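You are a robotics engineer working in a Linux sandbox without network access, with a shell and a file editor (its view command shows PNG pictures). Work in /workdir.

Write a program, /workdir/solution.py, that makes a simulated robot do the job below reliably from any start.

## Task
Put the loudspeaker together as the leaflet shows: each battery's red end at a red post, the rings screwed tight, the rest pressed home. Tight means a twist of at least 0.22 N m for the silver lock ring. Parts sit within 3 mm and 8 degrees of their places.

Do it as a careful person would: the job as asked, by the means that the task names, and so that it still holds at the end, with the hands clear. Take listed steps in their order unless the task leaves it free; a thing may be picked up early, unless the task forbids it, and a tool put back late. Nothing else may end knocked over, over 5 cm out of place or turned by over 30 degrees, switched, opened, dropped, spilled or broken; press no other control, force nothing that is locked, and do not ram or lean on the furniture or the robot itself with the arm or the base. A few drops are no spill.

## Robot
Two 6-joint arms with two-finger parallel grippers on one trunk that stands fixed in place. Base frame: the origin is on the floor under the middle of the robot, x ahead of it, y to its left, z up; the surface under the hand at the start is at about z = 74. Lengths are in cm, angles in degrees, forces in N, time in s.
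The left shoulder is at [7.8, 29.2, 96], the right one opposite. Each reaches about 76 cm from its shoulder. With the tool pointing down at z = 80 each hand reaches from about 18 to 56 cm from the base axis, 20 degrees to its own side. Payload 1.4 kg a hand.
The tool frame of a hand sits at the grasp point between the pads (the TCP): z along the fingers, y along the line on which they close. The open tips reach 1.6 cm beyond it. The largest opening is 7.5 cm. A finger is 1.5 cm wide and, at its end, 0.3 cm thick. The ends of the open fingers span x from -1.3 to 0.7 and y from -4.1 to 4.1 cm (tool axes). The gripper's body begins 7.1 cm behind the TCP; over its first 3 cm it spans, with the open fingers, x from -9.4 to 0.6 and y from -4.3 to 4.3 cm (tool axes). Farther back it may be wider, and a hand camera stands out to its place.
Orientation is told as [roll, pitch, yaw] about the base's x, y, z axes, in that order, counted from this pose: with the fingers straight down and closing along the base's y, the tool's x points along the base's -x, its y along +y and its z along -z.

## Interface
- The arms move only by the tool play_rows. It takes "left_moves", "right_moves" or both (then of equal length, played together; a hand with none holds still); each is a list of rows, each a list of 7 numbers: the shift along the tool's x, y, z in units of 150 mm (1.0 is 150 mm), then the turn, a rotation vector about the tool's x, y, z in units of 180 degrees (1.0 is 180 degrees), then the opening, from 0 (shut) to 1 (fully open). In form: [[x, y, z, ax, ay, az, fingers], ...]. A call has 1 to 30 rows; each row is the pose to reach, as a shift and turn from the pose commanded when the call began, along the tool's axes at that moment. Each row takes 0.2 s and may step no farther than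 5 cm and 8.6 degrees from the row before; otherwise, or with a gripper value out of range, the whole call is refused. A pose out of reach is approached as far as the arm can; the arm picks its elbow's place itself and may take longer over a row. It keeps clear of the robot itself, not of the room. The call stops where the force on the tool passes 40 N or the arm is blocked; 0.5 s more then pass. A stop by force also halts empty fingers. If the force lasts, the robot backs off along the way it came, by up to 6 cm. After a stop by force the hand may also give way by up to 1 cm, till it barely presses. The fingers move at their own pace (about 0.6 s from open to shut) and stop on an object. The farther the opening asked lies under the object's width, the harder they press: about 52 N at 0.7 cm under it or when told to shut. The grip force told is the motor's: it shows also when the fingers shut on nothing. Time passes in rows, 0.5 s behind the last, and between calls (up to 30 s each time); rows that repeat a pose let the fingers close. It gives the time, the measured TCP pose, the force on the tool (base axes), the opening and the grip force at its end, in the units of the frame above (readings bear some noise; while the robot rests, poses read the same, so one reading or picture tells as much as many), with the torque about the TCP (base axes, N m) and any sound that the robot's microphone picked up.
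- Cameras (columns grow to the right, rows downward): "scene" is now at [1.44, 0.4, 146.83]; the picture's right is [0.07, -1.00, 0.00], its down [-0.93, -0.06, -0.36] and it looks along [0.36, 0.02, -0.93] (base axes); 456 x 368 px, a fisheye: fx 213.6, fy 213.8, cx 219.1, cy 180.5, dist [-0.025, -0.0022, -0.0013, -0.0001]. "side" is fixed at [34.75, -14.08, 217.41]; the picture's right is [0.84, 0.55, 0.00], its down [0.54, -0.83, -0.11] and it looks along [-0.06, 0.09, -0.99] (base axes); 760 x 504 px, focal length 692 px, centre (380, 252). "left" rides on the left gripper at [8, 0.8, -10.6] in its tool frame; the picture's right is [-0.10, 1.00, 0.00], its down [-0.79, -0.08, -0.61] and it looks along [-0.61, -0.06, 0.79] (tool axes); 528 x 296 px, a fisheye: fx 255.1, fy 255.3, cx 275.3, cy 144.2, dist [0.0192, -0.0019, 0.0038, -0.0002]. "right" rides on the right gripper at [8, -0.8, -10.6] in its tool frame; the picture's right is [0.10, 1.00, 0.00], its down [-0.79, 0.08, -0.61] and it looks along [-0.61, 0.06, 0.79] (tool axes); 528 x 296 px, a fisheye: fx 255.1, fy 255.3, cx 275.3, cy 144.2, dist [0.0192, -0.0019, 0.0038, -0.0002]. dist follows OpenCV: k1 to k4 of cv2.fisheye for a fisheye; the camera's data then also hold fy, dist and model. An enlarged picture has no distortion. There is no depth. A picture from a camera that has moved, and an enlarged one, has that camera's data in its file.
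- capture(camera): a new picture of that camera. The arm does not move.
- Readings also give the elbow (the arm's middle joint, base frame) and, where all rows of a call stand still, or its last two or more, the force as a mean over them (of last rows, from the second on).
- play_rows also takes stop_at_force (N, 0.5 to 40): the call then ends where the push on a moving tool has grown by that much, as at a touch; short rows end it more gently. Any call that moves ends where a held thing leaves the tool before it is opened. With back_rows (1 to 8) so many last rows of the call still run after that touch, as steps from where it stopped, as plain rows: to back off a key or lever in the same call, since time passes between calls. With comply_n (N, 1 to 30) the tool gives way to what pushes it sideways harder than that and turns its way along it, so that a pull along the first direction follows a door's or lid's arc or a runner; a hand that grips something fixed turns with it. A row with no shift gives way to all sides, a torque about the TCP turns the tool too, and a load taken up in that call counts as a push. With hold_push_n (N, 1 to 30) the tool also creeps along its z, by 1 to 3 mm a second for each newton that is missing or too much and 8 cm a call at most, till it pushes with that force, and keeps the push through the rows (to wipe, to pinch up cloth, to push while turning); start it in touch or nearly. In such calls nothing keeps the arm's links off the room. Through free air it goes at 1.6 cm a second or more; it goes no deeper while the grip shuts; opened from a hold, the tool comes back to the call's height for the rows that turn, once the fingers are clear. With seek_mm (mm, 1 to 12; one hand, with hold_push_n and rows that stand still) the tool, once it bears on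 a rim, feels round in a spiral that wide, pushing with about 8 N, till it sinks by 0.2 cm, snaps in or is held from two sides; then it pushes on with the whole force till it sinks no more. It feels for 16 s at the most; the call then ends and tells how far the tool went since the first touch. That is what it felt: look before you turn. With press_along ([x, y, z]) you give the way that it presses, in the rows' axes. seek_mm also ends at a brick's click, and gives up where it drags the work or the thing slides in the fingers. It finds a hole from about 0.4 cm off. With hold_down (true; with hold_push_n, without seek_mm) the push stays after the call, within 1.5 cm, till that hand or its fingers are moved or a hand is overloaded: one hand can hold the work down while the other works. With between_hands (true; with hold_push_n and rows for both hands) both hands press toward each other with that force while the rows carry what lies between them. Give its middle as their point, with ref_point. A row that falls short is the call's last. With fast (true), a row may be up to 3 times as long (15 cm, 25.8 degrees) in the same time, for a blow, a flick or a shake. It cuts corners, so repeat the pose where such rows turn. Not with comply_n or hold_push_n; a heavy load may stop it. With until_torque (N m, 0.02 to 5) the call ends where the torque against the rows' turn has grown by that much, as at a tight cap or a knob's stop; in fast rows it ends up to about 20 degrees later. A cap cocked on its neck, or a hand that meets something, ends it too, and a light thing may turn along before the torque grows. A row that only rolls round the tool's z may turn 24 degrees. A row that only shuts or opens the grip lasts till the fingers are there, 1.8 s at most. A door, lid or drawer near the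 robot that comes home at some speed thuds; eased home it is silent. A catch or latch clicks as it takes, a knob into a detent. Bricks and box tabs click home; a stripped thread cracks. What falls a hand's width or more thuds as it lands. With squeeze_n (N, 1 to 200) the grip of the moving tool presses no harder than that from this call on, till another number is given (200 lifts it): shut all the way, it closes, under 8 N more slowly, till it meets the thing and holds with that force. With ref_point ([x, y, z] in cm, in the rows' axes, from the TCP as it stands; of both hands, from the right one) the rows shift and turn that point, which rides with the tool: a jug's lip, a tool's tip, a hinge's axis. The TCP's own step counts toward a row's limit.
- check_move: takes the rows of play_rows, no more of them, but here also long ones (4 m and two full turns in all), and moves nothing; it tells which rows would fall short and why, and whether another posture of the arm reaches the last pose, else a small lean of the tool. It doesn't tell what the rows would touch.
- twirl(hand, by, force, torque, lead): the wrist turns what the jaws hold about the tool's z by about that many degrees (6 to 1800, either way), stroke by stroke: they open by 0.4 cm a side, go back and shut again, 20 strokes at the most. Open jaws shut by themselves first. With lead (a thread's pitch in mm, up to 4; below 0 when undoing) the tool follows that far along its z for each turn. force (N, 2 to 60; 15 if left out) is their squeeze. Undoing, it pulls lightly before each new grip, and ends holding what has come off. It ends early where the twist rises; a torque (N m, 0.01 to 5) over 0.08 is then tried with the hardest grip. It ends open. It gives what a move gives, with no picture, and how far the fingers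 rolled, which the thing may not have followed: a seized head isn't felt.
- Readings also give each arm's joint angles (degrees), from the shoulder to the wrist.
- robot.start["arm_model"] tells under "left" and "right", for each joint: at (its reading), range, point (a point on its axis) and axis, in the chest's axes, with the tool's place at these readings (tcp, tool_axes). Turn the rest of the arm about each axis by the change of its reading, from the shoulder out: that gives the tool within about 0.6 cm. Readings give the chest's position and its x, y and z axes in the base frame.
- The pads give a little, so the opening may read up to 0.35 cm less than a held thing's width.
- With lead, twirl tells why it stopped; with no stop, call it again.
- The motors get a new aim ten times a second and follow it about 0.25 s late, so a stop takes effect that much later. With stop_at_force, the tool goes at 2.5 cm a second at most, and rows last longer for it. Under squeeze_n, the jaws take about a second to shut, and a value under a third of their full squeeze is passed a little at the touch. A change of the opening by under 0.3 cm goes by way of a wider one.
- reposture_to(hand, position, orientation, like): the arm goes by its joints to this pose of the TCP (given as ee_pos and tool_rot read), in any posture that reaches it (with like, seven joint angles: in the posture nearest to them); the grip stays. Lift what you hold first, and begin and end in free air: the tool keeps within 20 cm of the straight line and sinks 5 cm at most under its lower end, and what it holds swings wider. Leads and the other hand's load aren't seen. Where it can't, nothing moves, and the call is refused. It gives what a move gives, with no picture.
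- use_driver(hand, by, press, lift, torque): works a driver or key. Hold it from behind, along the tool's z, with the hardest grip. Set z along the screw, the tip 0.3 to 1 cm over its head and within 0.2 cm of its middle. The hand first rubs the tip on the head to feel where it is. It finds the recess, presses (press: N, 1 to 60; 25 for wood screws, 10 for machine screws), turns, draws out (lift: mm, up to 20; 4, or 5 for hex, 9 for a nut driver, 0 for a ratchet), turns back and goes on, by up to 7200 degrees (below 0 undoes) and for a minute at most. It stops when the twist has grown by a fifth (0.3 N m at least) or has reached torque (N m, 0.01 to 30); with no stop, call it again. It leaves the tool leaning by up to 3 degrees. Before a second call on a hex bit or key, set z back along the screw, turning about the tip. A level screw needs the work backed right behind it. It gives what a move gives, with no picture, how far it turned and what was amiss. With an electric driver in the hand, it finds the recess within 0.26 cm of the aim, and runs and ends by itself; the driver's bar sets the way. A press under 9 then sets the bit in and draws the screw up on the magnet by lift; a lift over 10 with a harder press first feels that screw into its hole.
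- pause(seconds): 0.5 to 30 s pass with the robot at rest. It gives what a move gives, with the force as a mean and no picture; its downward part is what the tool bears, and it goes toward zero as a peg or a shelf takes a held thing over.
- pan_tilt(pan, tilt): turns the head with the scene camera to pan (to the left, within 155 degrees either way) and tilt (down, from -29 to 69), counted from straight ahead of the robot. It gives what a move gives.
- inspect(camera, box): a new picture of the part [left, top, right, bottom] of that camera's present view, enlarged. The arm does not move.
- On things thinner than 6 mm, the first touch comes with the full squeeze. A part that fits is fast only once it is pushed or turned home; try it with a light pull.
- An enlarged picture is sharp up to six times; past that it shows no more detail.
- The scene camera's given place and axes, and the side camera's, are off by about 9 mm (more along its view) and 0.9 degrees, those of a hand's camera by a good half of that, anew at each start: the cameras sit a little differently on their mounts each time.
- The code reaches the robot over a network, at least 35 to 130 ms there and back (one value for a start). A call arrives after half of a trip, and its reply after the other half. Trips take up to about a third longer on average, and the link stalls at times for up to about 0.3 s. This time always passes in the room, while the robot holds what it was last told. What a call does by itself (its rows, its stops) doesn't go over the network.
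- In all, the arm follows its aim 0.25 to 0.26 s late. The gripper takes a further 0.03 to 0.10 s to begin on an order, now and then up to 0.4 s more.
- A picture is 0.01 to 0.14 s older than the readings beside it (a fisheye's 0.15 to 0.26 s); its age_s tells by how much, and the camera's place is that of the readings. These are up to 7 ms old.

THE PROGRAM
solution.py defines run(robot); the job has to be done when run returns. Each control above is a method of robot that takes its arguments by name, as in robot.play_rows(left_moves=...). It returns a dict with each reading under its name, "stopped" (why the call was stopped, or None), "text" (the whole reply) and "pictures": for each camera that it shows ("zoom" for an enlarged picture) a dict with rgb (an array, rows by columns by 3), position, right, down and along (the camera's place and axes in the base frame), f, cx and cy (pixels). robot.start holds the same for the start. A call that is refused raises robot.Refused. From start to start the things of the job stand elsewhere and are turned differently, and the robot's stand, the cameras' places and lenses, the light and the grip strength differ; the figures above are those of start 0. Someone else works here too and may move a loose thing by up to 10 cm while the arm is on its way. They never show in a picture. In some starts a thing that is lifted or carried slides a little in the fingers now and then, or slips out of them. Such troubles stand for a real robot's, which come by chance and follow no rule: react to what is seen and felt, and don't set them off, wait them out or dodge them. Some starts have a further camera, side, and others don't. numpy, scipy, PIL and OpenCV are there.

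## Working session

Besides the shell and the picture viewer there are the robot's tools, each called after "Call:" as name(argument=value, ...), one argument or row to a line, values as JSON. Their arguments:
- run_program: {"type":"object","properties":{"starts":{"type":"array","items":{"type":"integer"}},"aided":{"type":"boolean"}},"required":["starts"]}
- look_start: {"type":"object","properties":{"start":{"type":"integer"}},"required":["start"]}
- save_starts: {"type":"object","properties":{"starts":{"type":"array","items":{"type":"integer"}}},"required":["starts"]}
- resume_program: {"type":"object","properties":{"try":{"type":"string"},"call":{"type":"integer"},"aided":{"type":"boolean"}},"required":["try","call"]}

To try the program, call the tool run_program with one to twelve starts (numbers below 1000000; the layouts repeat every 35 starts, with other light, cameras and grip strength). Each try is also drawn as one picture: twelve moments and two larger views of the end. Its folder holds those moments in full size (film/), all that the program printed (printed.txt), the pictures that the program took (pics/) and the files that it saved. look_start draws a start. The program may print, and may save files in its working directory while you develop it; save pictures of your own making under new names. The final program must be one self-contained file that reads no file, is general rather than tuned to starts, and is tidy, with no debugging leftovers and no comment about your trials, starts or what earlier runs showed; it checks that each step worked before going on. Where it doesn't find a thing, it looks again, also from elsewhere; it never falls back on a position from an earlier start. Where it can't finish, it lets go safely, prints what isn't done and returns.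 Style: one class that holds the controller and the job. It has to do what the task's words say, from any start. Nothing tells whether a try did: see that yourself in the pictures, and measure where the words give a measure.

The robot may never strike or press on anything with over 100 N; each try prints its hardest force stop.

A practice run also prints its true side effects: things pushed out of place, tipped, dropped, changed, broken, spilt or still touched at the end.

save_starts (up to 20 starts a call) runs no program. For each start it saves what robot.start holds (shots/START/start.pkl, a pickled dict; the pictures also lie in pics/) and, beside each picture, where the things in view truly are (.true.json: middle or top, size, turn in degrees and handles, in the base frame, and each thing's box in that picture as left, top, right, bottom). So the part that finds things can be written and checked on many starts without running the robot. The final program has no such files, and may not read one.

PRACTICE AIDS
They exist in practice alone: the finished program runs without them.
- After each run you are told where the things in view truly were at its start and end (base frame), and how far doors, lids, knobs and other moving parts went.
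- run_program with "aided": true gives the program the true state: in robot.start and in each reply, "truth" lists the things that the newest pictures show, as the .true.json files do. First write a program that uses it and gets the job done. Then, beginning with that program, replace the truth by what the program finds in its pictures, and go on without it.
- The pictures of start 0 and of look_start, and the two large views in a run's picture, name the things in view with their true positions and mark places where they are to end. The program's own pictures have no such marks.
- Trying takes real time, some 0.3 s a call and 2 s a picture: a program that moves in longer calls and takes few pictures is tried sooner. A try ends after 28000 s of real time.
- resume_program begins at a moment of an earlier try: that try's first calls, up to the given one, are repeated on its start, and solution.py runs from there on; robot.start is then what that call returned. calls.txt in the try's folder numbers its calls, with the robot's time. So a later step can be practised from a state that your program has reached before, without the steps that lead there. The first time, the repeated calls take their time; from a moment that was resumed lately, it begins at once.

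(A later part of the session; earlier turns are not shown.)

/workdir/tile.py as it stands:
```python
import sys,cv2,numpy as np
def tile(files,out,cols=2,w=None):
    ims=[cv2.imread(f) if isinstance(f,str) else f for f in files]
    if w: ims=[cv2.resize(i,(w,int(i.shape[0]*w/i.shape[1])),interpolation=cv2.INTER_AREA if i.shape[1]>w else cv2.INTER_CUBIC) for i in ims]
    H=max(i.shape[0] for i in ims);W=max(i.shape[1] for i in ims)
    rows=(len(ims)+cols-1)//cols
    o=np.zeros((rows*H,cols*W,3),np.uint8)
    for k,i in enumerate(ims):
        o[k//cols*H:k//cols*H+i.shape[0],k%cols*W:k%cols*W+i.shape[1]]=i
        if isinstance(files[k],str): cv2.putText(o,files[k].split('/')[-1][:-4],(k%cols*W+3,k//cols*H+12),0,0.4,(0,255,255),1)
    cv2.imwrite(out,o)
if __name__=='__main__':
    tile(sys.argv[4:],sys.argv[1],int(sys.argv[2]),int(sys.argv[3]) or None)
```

```bash
mkdir -p /workdir/dev; cd /workdir; cat > dev/base.py <<'EOF'
import numpy as np, time, cv2, pickle
from scipy.spatial.transform import Rotation as Rot
np.set_printoptions(precision=2,suppress=True,linewidth=170)
R0=np.diag([-1.,1,-1])
def rmat(rpy): return Rot.from_euler('xyz',rpy,degrees=True).as_matrix()@R0
def rpy(R): return Rot.from_matrix(R@R0).as_euler('xyz',degrees=True)
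def tool(yaw,tilt,roll=0): return Rot.from_euler('ZYX',[yaw,-tilt,roll],degrees=True).as_matrix()@R0
SIDE={'left':1,'right':-1}
def ik(h,p,R):
    s=SIDE[h]
    W=p+R@np.array([-4.4,0,-16.63])-np.array([6,30*s,96.])
    a=np.arctan2(W[1],W[0]); r=np.hypot(W[0],W[1])
    Rl=Rot.from_euler('z',-a).as_matrix()@R@R0
    th,ph,ps=Rot.from_matrix(Rl).as_euler('YXZ')
    J=np.array([r-2+7.4*np.sin(th),W[2]+7.4*np.cos(th)])
    d=np.hypot(*J); L1,L2=26.4,np.hypot(24.5,6)
    c=(d*d-L1*L1-L2*L2)/(2*L1*L2)
    if c>1: return None
    e=np.arccos(c); q2=np.arctan2(J[0],J[1])-np.arctan2(L2*np.sin(e),L1+L2*np.cos(e))
    q3=e+np.arctan2(6,24.5)
    q4=th-q2-(q3-np.pi/2)+np.pi/2
    return np.degrees([-s*a,q2,0,q3,q4,np.pi/2+s*ph,s*ps])
def ok(h,p,R,m=2):
    q=ik(h,np.array(p,float),R)
    return q is not None and abs(q[4])<88-m and abs(q[6])<118-m and 25<q[3]<175-m and 2+m<q[5]<178-m and -88<q[1]<118
class C:
    def __init__(s,robot):
        s.robot=robot; s.r=dict(robot.start); s.g={h:min(1,s.r[h+'_width']/7.5) for h in SIDE}
        s.cmd={h:s.pose(h) for h in SIDE}; s.log=[]
    def pose(s,h): return np.array(s.r[h+'_ee_pos']), rmat(s.r[h+'_tool_rot'])
    def move(s,h,p,R=None,step=3,hold=0,**kw):
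        p0,Rr=s.cmd[h]; p=np.array(p,float); R=Rr if R is None else R
        d=Rr.T@(p-p0); w=Rot.from_matrix(Rr.T@R).as_rotvec(degrees=True)
        n=int(max(np.linalg.norm(d)/step,np.linalg.norm(w)/7))+1
        rows=[list(d*k/n/15)+list(w*k/n/180)+[s.g[h]] for k in range(1,n+1)]
        rows+=[rows[-1]]*hold
        r=s.robot.play_rows(**{h+'_moves':rows},**kw); s.r.update(r); s.cmd[h]=(p,R)
        if r['stopped'] or 'out of reach' in r['text']:
            print('STOP',r['stopped'],[l for l in r['text'].split('\n') if 'reach' in l]); s.cmd[h]=s.pose(h)
        return r
    def grip(s,h,w,**kw):
        s.g[h]=w/7.5
        r=s.robot.play_rows(**{h+'_moves':[[0]*6+[s.g[h]]]},**kw); s.r.update(r); return r
    def err(s,h):
        p,R=s.pose(h); return p-s.cmd[h][0],Rot.from_matrix(R@s.cmd[h][1].T).as_rotvec(degrees=True)
    def shot(s,cam,box=None,tag=''):
        r=s.robot.capture(camera=cam) if box is None else s.robot.inspect(camera=cam,box=[int(b) for b in box])
        p=list(r['pictures'].values())[0]
        s.log.append(dict(cam=cam,tag=tag,pic=p,r={k:v for k,v in s.r.items() if k not in('pictures','text')},cmd=dict(s.cmd))); return p
    def save(s): pickle.dump(s.log,open('log.pkl','wb'))
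EOF
cat > dev/t.py <<'EOF'
exec(open('dev/base.py').read())
st=pickle.load(open('shots/3/start.pkl','rb'))
for h in SIDE: print(ik(h,np.array(st[h+'_ee_pos']),rmat(st[h+'_tool_rot'])),st[h+'_joint angles'])
print(ik('right',np.array([37.09, -0.38, 106.17]),rmat([0.9, -34.7, 1.9])),[49.1, 21.3, 0.0, 63.0, 69.9, 114.1, 41.4])
for x,y in [(42,0),(47,0),(52,0),(57,0),(57,7),(62,7),(62,2),(62,0)]:
    print(x,y)
    for t in (0,10,20,25,30,35,40,45,50):
        ys=[a for a in range(-180,180,2) if ok('left',[x,y,80],tool(a,t))]
        if ys: print('   tilt',t,'yaw',ys[0],ys[-1],len(ys)*2,end=';')
    print()
EOF
python3 dev/t.py
```

```text
[16.79 14.36  0.   91.38 75.31 89.69 16.39] [16.8, 14.4, 0.0, 91.4, 75.3, 89.7, 16.4]
[-26.94   5.88   0.   102.06  72.37  90.71 -26.34] [-27.0, 5.9, 0.0, 102.0, 72.4, 90.7, -26.3]
[ 49.11  21.25   0.    63.06  69.85 114.02  41.34] [49.1, 21.3, 0.0, 63.0, 69.9, 114.1, 41.4]
42 0
   tilt 0 yaw -160 80 242;   tilt 10 yaw -156 76 234;   tilt 20 yaw -152 72 226;   tilt 25 yaw -150 70 222;   tilt 30 yaw -146 68 216;   tilt 35 yaw -144 64 210;   tilt 40 yaw -140 62 204;   tilt 45 yaw -138 58 198;   tilt 50 yaw -134 54 190;
47 0
   tilt 0 yaw -156 84 110;   tilt 10 yaw -152 80 234;   tilt 20 yaw -146 74 222;   tilt 25 yaw -138 66 206;   tilt 30 yaw -134 62 198;   tilt 35 yaw -130 58 190;   tilt 40 yaw -128 56 186;   tilt 45 yaw -126 54 182;   tilt 50 yaw -124 52 178;
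52 0
   tilt 20 yaw -88 22 112;   tilt 25 yaw -100 34 136;   tilt 30 yaw -104 38 144;   tilt 35 yaw -106 40 148;   tilt 40 yaw -108 42 152;   tilt 45 yaw -108 42 152;   tilt 50 yaw -108 42 152;
57 0
   tilt 30 yaw -68 8 78;   tilt 35 yaw -80 20 102;   tilt 40 yaw -86 26 114;   tilt 45 yaw -90 30 122;   tilt 50 yaw -94 32 128;
57 7
   tilt 20 yaw -62 12 76;   tilt 25 yaw -82 32 116;   tilt 30 yaw -88 40 130;   tilt 35 yaw -92 44 138;   tilt 40 yaw -94 46 142;   tilt 45 yaw -96 48 146;   tilt 50 yaw -98 48 148;
62 7
   tilt 30 yaw -42 -2 42;   tilt 35 yaw -62 18 82;   tilt 40 yaw -72 26 100;   tilt 45 yaw -78 32 112;   tilt 50 yaw -80 36 118;
62 2
   tilt 35 yaw -44 -8 38;   tilt 40 yaw -62 10 74;   tilt 45 yaw -72 18 92;   tilt 50 yaw -78 24 104;
62 0
   tilt 40 yaw -58 0 60;   tilt 45 yaw -68 12 82;   tilt 50 yaw -76 18 96;
```

```bash
cd /workdir; cat > dev/e1.py <<'EOF'
def zoom_at(c,cam,P,half,tag=''):
    p=c.shot(cam,tag=tag+'_full')
    v=np.array([p['right'],p['down'],p['along']])@(np.array(P)-p['position'])
    th=np.arctan2(np.hypot(v[0],v[1]),v[2]); u=np.array([p['cx'],p['cy']])+p['f']*th*v[:2]/np.hypot(v[0],v[1])
    return c.shot(cam,[u[0]-half,u[1]-half,u[0]+half,u[1]+half],tag)
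def run(robot):
    t0=time.time()
    c=C(robot)
    robot.pan_tilt(pan=0,tilt=55)
    c.move('right',[25,-36,98],tool(0,0))
    c.move('left',[35,15,100],tool(-30,20))
    for k,(yaw,roll,w) in enumerate([(-45,90,7.5),(-45,0,7.5),(-45,0,2),(-45,0,0),(-45,-90,0)]):
        R=tool(yaw,90)@Rot.from_euler('z',roll,degrees=True).as_matrix()
        P=np.array([45,-8,112]); print(ik('left',P,R))
        c.move('left',(c.cmd['left'][0]+P)/2, tool(yaw,70)) if k==0 else None
        c.move('left',P,R); c.grip('left',w); print(c.err('left'))
        zoom_at(c,'scene',P-7*R[:,2],70,f'g{k}')
        zoom_at(c,'scene',P-2*R[:,2],30,f'gt{k}')
        if k in(1,2,3): c.shot('left',[125,0,425,296],'fing')
    print(time.time()-t0)
    c.save()
EOF
cat dev/base.py dev/e1.py > solution.py
```

```text
(no output)
```

Call:
run_program(
  starts=[7],
)

```text
start 7: the program ran to its end; ended at 24 s after 37 calls; force stops 0; side effects: none; picture: runs/005_start7/film.png
truly, at the start (base frame, cm): blue circuit board middle [24.4, 0.2, 77.9], turned -90.0 degrees; woofer middle [28.8, 35.1, 75.3], turned -29.0 degrees; woofer middle [53.1, -14.6, 75.7], turned 68.0 degrees; purple battery middle [24.5, 13.8, 76.0], turned 151.0 degrees; purple battery middle [24.4, -8.3, 76.0], turned -90.0 degrees; teal baffle middle [32.7, 0.2, 76.1], turned -90.0 degrees; silver lock ring middle [35.7, 26.2, 76.0], turned -90.0 degrees; round grille middle [19.9, 24.0, 75.3], turned -120.0 degrees; copper tweeter middle [27.9, 22.9, 76.0], turned 6.0 degrees; orange bumper middle [49.2, -7.2, 76.7], turned 36.0 degrees; silver lock ring middle [33.0, -28.0, 76.0], turned -123.0 degrees; round grille middle [19.8, -20.4, 75.3], turned 135.0 degrees; copper tweeter middle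 [28.1, -14.4, 76.0], turned 38.0 degrees; orange bumper middle [23.1, -28.3, 76.7], turned 110.0 degrees; white bass tube middle [41.9, 20.0, 76.2], turned -45.0 degrees; yellow knob middle [37.1, -14.7, 75.8], turned -162.0 degrees
truly, at the end (base frame, cm): blue circuit board middle [24.4, 0.2, 77.9], turned -90.0 degrees; woofer middle [28.8, 35.1, 75.3], turned -29.0 degrees; woofer middle [53.1, -14.6, 75.7], turned 68.0 degrees; purple battery middle [24.5, 13.8, 76.0], turned 151.0 degrees; purple battery middle [24.4, -8.3, 76.0], turned -90.0 degrees; teal baffle middle [32.7, 0.2, 76.1], turned -90.0 degrees; silver lock ring middle [35.7, 26.2, 76.0], turned -90.0 degrees; round grille middle [19.9, 24.0, 75.3], turned -120.0 degrees; copper tweeter middle [27.9, 22.9, 76.0], turned 6.0 degrees; orange bumper middle [49.2, -7.2, 76.7], turned 36.0 degrees; silver lock ring middle [33.0, -28.0, 76.0], turned -123.0 degrees; round grille middle [19.8, -20.4, 75.3], turned 135.0 degrees; copper tweeter middle [28.1, -14.4, 76.0], turned 38.0 degrees; orange bumper middle [23.1, -28.3, 76.7], turned 110.0 degrees; white bass tube middle [41.9, 20.0, 76.2], turned -45.0 degrees; yellow knob middle [37.1, -14.7, 75.8], turned -162.0 degrees
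[ 50.58  11.75   0.   114.99 -36.74  95.58 -90.  ]
(array([-0.16,  0.71, -0.53]), array([0.34, 1.35, 0.89]))
[ 43.93   8.4    0.   108.46 -26.86  88.93   0.  ]
(array([ 0.18, -0.16, -1.8 ]), array([1.7 , 0.58, 0.2 ]))
[ 43.93   8.4    0.   108.46 -26.86  88.93   0.  ]
(array([ 0.17, -0.16, -1.8 ]), array([1.62, 0.78, 0.2 ]))
[ 43.93   8.4    0.   108.46 -26.86  88.93   0.  ]
(array([ 0.17, -0.16, -1.78]), array([1.56, 0.89, 0.2 ]))
[ 37.31  12.08   0.   114.58 -36.66  82.31  90.  ]
(array([-0.18,  0.02,  1.14]), array([ 0.  , -1.13,  0.19]))
42.65468978881836
```

```bash
cd /workdir; ls runs/*_start7 runs/*_start7/pics | tr '\n' ' '
```

```text
runs/005_start7: calls.txt film film.png log.pkl pics printed.txt solution.py  runs/005_start7/pics: 000_left.json 000_left.png 000_right.json 000_right.png 000_scene.json 000_scene.png 000_side.json 000_side.png 009_scene.json 009_scene.png 010_zoom.json 010_zoom.png 011_scene.json 011_scene.png 012_zoom.json 012_zoom.png 015_scene.json 015_scene.png 016_zoom.json 016_zoom.png 017_scene.json 017_scene.png 018_zoom.json 018_zoom.png 019_zoom.json 019_zoom.png 022_scene.json 022_scene.png 023_zoom.json 023_zoom.png 024_scene.json 024_scene.png 025_zoom.json 025_zoom.png 026_zoom.json 026_zoom.png 029_scene.json 029_scene.png 030_zoom.json 030_zoom.png 031_scene.json 031_scene.png 032_zoom.json 032_zoom.png 033_zoom.json 033_zoom.png 036_scene.json 036_scene.png 037_zoom.json 037_zoom.png 038_scene.json 038_scene.png 039_zoom.json 039_zoom.png 
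```

```bash
cd /workdir; P=runs/005_start7/pics; python3 tile.py v.png 3 600 $P/010_zoom.png $P/012_zoom.png $P/016_zoom.png $P/018_zoom.png $P/032_zoom.png $P/039_zoom.png; python3 tile.py v2.png 3 0 $P/019_zoom.png $P/026_zoom.png $P/033_zoom.png
```

```text
(no output)
```

View /workdir/v.png

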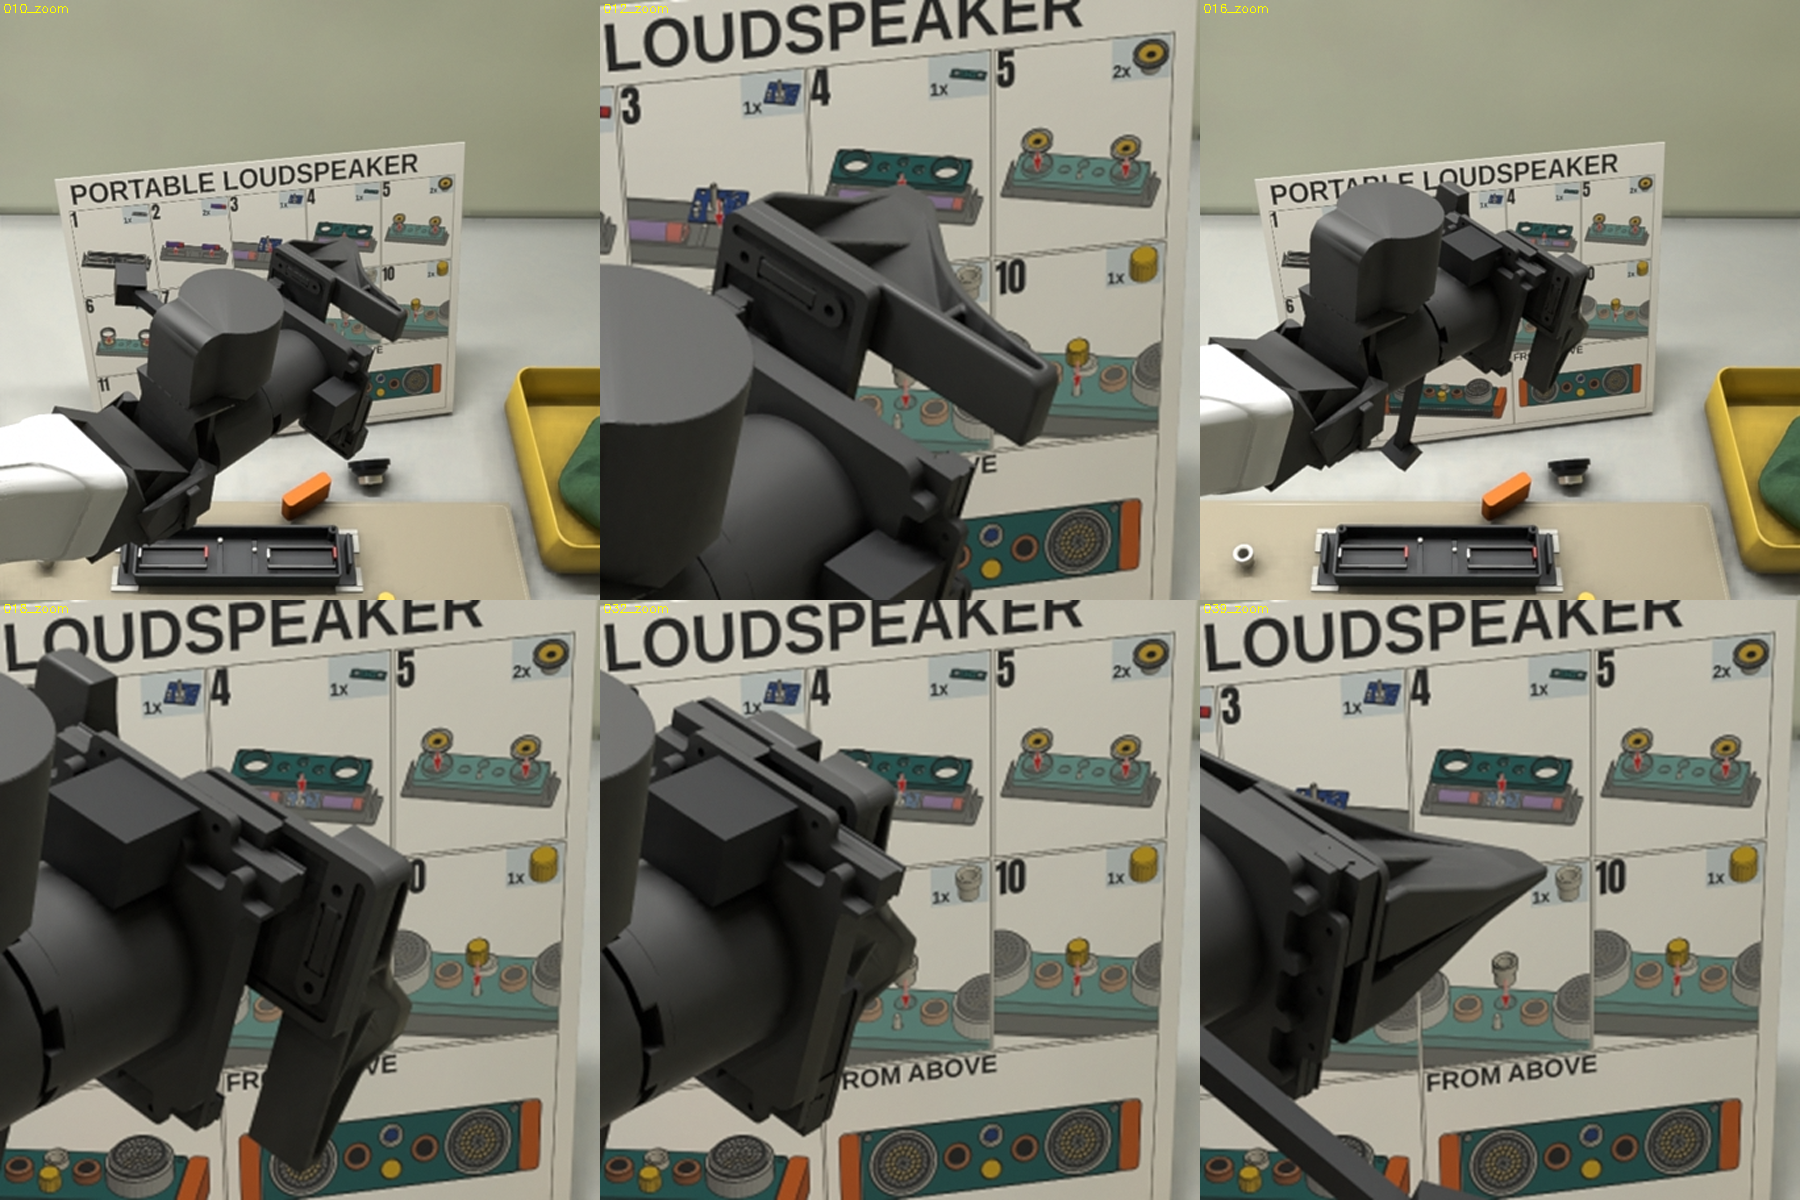

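View /workdir/v2.png

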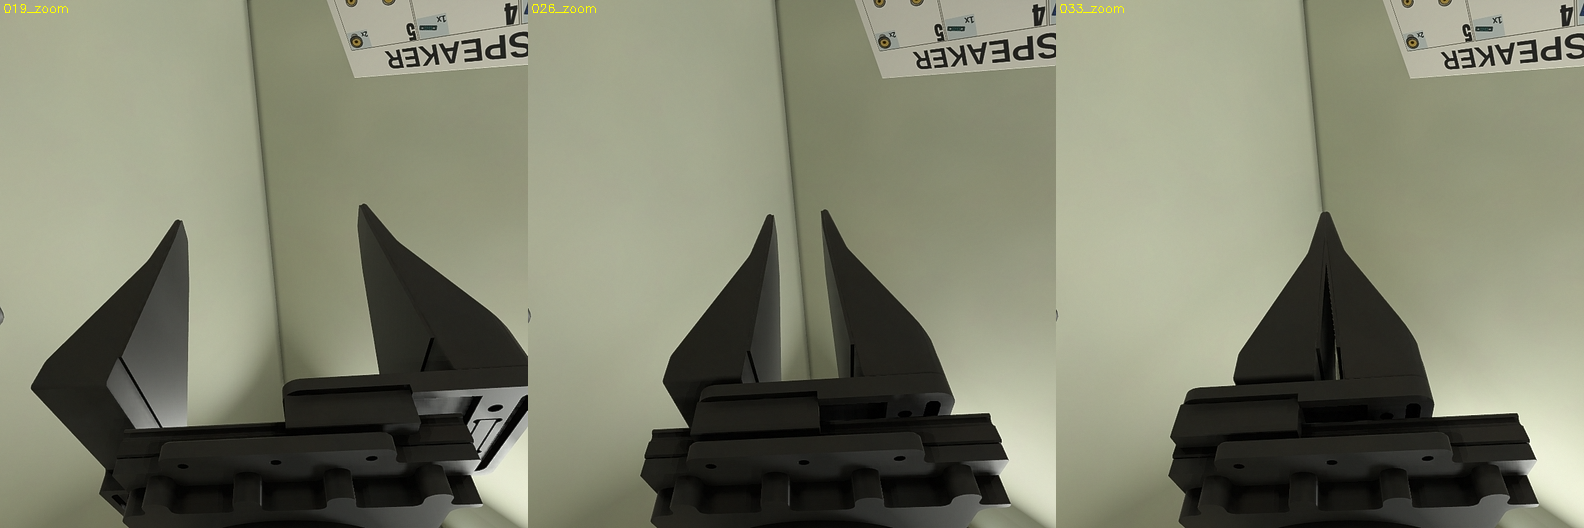

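```bash
cd /workdir; cat >> dev/base.py <<'EOF'
def cam_now(c,h):
    if not hasattr(c,'mount'):
        c.mount={}
        for k in SIDE:
            p=c.robot.start['pictures'][k]; R=rmat(c.robot.start[k+'_tool_rot'])
            c.mount[k]=(R.T@(p['position']-c.robot.start[k+'_ee_pos']),np.array([p['right'],p['down'],p['along']])@R)
    p,R=c.pose(h); return p+R@c.mount[h][0], c.mount[h][1]@R.T
def zoom_hand(c,h,P,size,tag=''):
    o,A=cam_now(c,h); v=A@(np.array(P)-o)
    th=np.arctan2(np.hypot(v[0],v[1]),v[2]); u=np.array([275.3,144.2])+255.1*th*v[:2]/np.hypot(v[0],v[1])
    half=max(44,255*size/2/np.linalg.norm(v))
    b=[max(0,u[0]-half),max(0,u[1]-half),min(528,u[0]+half),min(296,u[1]+half)]
    try: return c.shot(h,b,tag)
    except Exception as e: print(tag,b,e)
def settle(c,h,p,R,n=2):
    p=np.array(p,float); c.move(h,p,R)
    for i in range(n):
        q,Q=c.pose(h); c.move(h,c.cmd[h][0]+0.7*(p-q),Rot.from_rotvec(0.7*Rot.from_matrix(R@Q.T).as_rotvec()).as_matrix()@c.cmd[h][1])
EOF
cat > dev/e2.py <<'EOF'
def run(robot):
    t0=time.time()
    c=C(robot)
    c.move('right',[25,-36,98],tool(0,0))
    def view(h,p,yaw,tilt,targets):
        R=tool(yaw,tilt)
        if not ok(h,p,R): print('unreach',p,yaw,tilt); return
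        c.move(h,[*c.cmd[h][0][:2],max(c.cmd[h][0][2],90)])
        c.move(h,[*p[:2],max(p[2],90)],R)
        c.move(h,p,R)
        for t,P,s in targets: zoom_hand(c,h,P,s,f'{t}_{yaw}_{tilt}')
    view('left',[45,0,92],0,0,[('case',[42,0,77],30),('caseL',[42,7,77],13),('caseR',[42,-7,77],13),('caseM',[42,0,77],9)])
    view('left',[34,0,88],0,0,[('baffle',[33,0,77],26),('board',[33,0,77],9)])
    view('left',[26,0,86],0,0,[('board',[24.4,0,78],9),('bat',[24.4,-8,76],10)])
    view('left',[36,0,85],0,25,[('case',[42,0,77],30),('caseL',[42,8,77],12),('caseR',[42,-8,77],12),('baffleL',[33,7,77],11)])
    view('left',[40,12,84],-90,25,[('case',[42,7,77],12),('baffle',[33,7,77],11)])
    view('left',[22,7,83],-80,25,[('board',[24.4,0,78],9)])
    view('left',[38,21,81],-20,28,[('tube',[41.9,20,76],5)])
    view('left',[43,20,82],0,0,[('tube',[41.9,20,76],5)])
    view('left',[36,26,83],0,0,[('ring',[35.7,26.2,76],9)])
    view('left',[33,30,81],-50,28,[('ring',[35.7,26.2,76],9)])
    view('left',[29,23,82],0,0,[('tweeter',[27.9,22.9,76],5)])
    view('left',[27,26,81],-70,28,[('tweeter',[27.9,22.9,76],5)])
    view('left',[30,35,82],0,0,[('woofer',[28.8,35.1,75.3],8)])
    view('left',[29,32,81],60,28,[('woofer',[28.8,35.1,75.3],8)])
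    c.move('left',[35,12,95],tool(0,0))
    view('right',[38,-15,82],0,0,[('knob',[37.1,-14.7,75.8],5)])
    view('right',[34,-17,81],30,28,[('knob',[37.1,-14.7,75.8],5)])
    view('right',[50,-15,81],0,25,[('woofer',[53.1,-14.6,75.7],8)])
    view('right',[52,-18,82],70,25,[('woofer',[53.1,-14.6,75.7],8)])
    view('right',[47,-10,83],50,20,[('bumper',[49.2,-7.2,76.7],9)])
    view('right',[22,-20,83],90,0,[('grille',[19.8,-20.4,75.3],8)])
    view('right',[20,-23,81],90,28,[('grille',[19.8,-20.4,75.3],8)])
    # fingers of the left hand from the side and the front
    c.move('right',[25,-23,92]); c.move('left',[35,8,90],tool(0,0))
    c.move('right',[34,-8,96],tool(90,45)); zoom_hand(c,'right',[36,6,95],24,'side'); zoom_hand(c,'right',[35,4,91],9,'side')
    c.move('left',[35,8,90],tool(-90,0)); zoom_hand(c,'right',[35,8,95],24,'front');zoom_hand(c,'right',[35,8,91],12,'front')
    c.grip('left',0); zoom_hand(c,'right',[35,8,91],9,'front')
    print(time.time()-t0)
    c.save()
EOF
cat dev/base.py dev/e2.py > solution.py
```

```text
(no output)
```

Call:
run_program(
  starts=[7],
)

```text
start 7: the program ran to its end; ended at 103 s after 98 calls; force stops 0; side effects: none; picture: runs/006_start7/film.png
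truly, at the start (base frame, cm): blue circuit board middle [24.4, 0.2, 77.9], turned -90.0 degrees; woofer middle [28.8, 35.1, 75.3], turned -29.0 degrees; woofer middle [53.1, -14.6, 75.7], turned 68.0 degrees; purple battery middle [24.5, 13.8, 76.0], turned 151.0 degrees; purple battery middle [24.4, -8.3, 76.0], turned -90.0 degrees; teal baffle middle [32.7, 0.2, 76.1], turned -90.0 degrees; silver lock ring middle [35.7, 26.2, 76.0], turned -90.0 degrees; round grille middle [19.9, 24.0, 75.3], turned -120.0 degrees; copper tweeter middle [27.9, 22.9, 76.0], turned 6.0 degrees; orange bumper middle [49.2, -7.2, 76.7], turned 36.0 degrees; silver lock ring middle [33.0, -28.0, 76.0], turned -123.0 degrees; round grille middle [19.8, -20.4, 75.3], turned 135.0 degrees; copper tweeter middle [28.1, -14.4, 76.0], turned 38.0 degrees; orange bumper middle [23.1, -28.3, 76.7], turned 110.0 degrees; white bass tube middle [41.9, 20.0, 76.2], turned -45.0 degrees; yellow knob middle [37.1, -14.7, 75.8], turned -162.0 degrees
truly, at the end (base frame, cm): blue circuit board middle [24.4, 0.2, 77.9], turned -90.0 degrees; woofer middle [28.8, 35.1, 75.3], turned -29.0 degrees; woofer middle [53.1, -14.6, 75.7], turned 68.0 degrees; purple battery middle [24.5, 13.8, 76.0], turned 151.0 degrees; purple battery middle [24.4, -8.3, 76.0], turned -90.0 degrees; teal baffle middle [32.7, 0.2, 76.1], turned -90.0 degrees; silver lock ring middle [35.7, 26.2, 76.0], turned -90.0 degrees; round grille middle [19.9, 24.0, 75.3], turned -120.0 degrees; copper tweeter middle [27.9, 22.9, 76.0], turned 6.0 degrees; orange bumper middle [49.2, -7.2, 76.7], turned 36.0 degrees; silver lock ring middle [33.0, -28.0, 76.0], turned -123.0 degrees; round grille middle [19.8, -20.4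, 75.3], turned 135.0 degrees; copper tweeter middle [28.1, -14.4, 76.0], turned 38.0 degrees; orange bumper middle [23.1, -28.3, 76.7], turned 110.0 degrees; white bass tube middle [41.9, 20.0, 76.2], turned -45.0 degrees; yellow knob middle [37.1, -14.7, 75.8], turned -162.0 degrees
unreach [45, 0, 92] 0 0
STOP None ["right hand out of reach, approached as far as the arm can: row 2 (row 2: the arm would meet the robot's body; short by 2.3 cm and 0.0 degrees)"]
137.63558387756348
```

```bash
cd /workdir; cat > dev/showlog.py <<'EOF'
import pickle,sys,cv2
sys.path.insert(0,'/workdir')
from tile import tile
L=pickle.load(open(sys.argv[1]+'/log.pkl','rb'))
idx=eval(sys.argv[2]); cols=int(sys.argv[3]); w=int(sys.argv[4]) if len(sys.argv)>4 else None
ims=[]
for i in idx:
    if i>=len(L): break
    im=L[i]['pic']['rgb'][...,::-1].copy(); cv2.putText(im,f"{i} {L[i]['tag']}",(3,14),0,0.5,(0,255,255),1); ims.append(im)
tile(ims,'/workdir/v.png',cols,w); print(len(L))
EOF
python3 dev/showlog.py runs/006_start7 'range(12)' 4 480
```

```text
31
```

View /workdir/v.png

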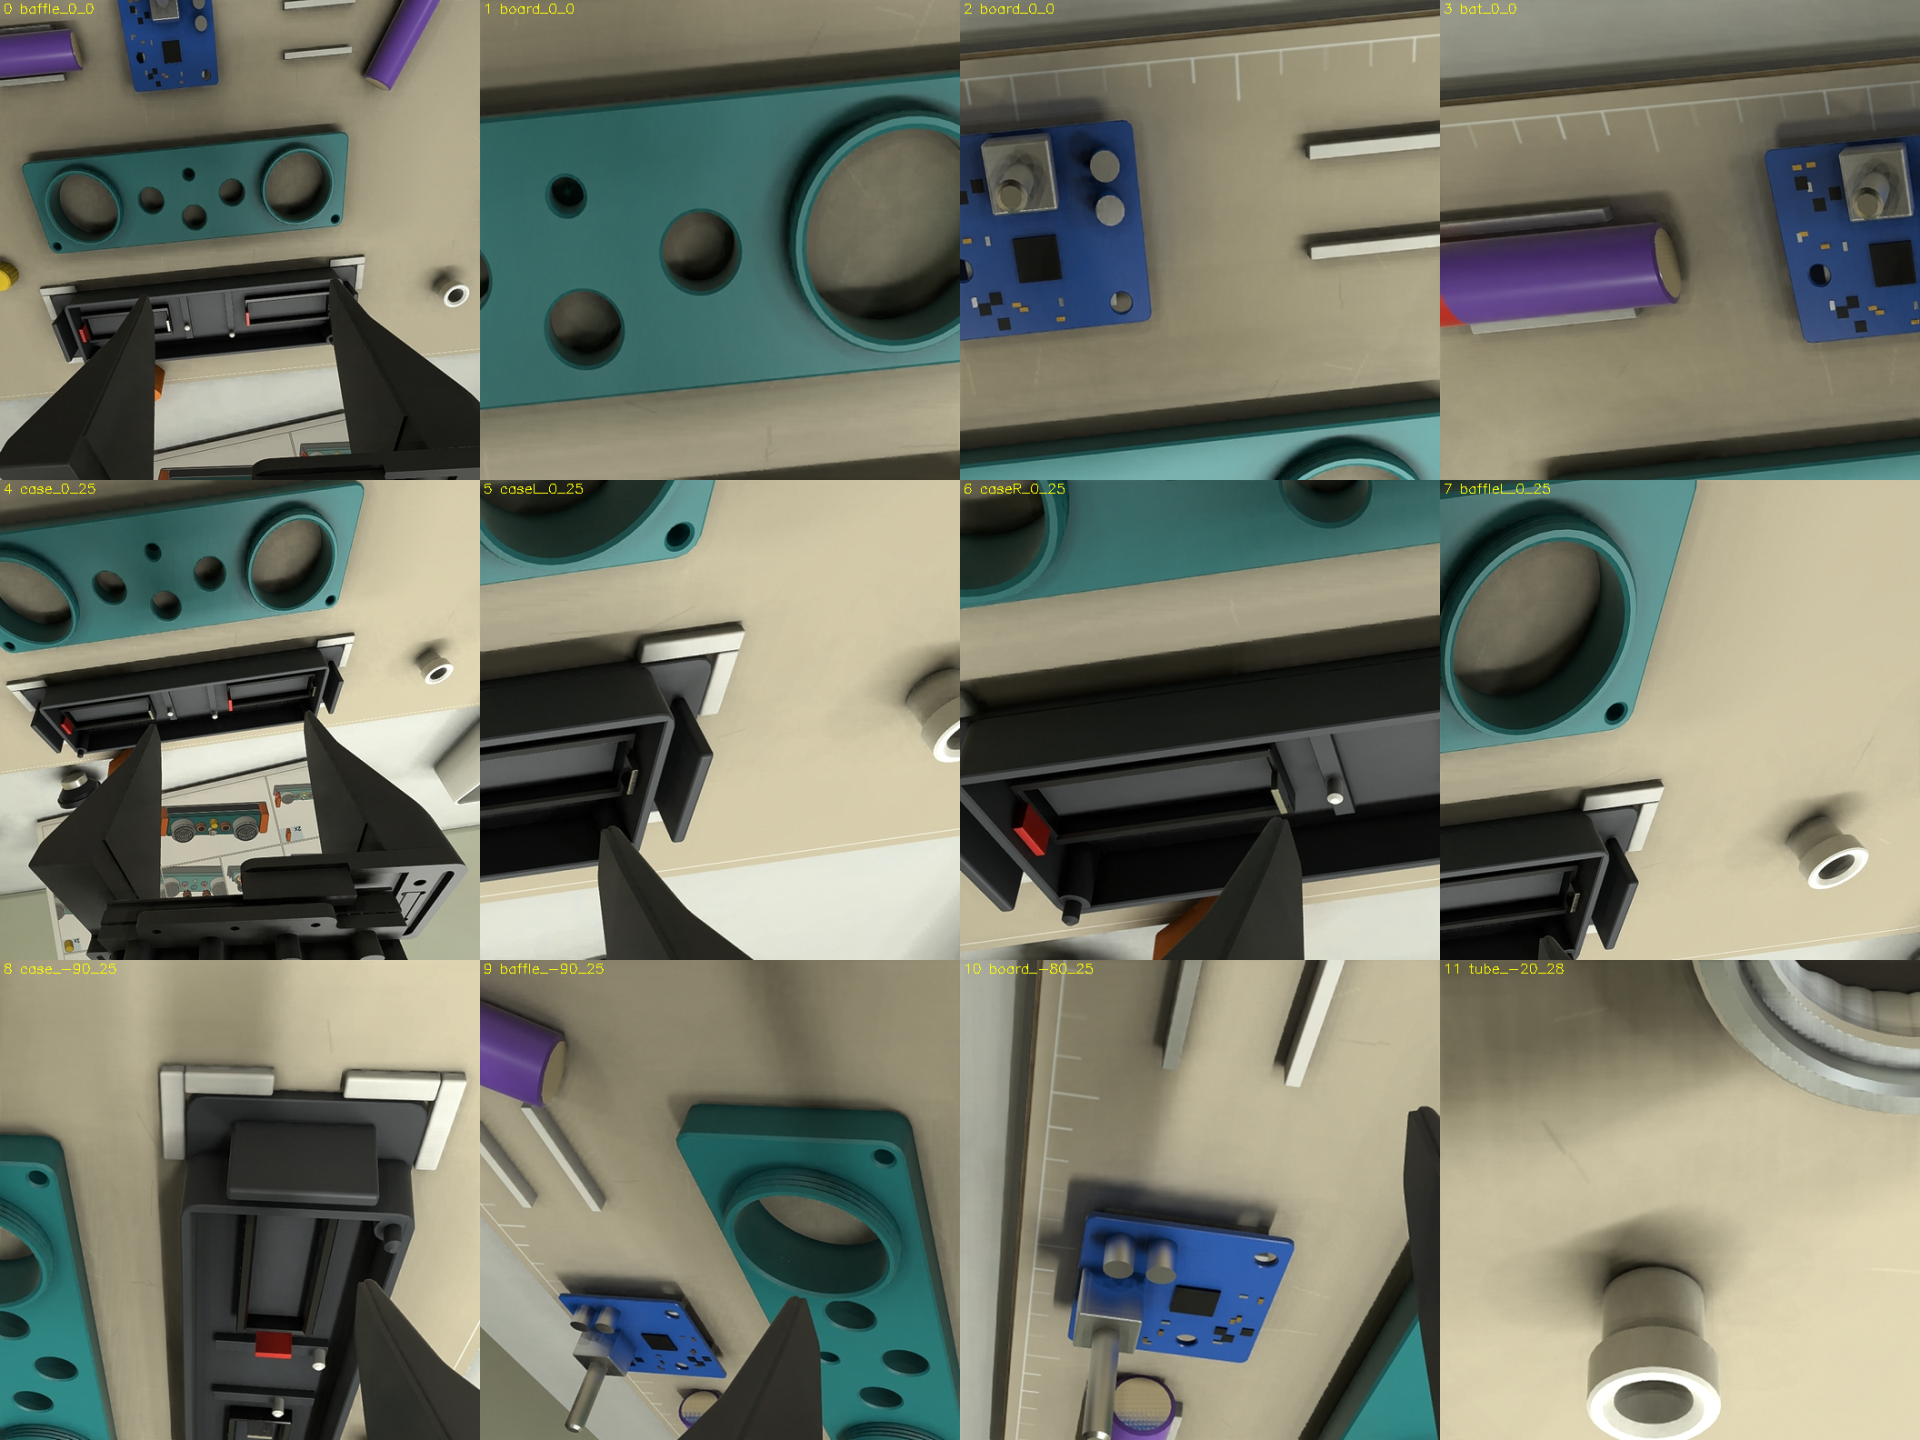

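```bash
cd /workdir; python3 dev/showlog.py runs/006_start7 '[13,14,15,16,17,18,19,20,21,22,23,24,25,26,27,28,29,30]' 5 400
```

```text
31
```

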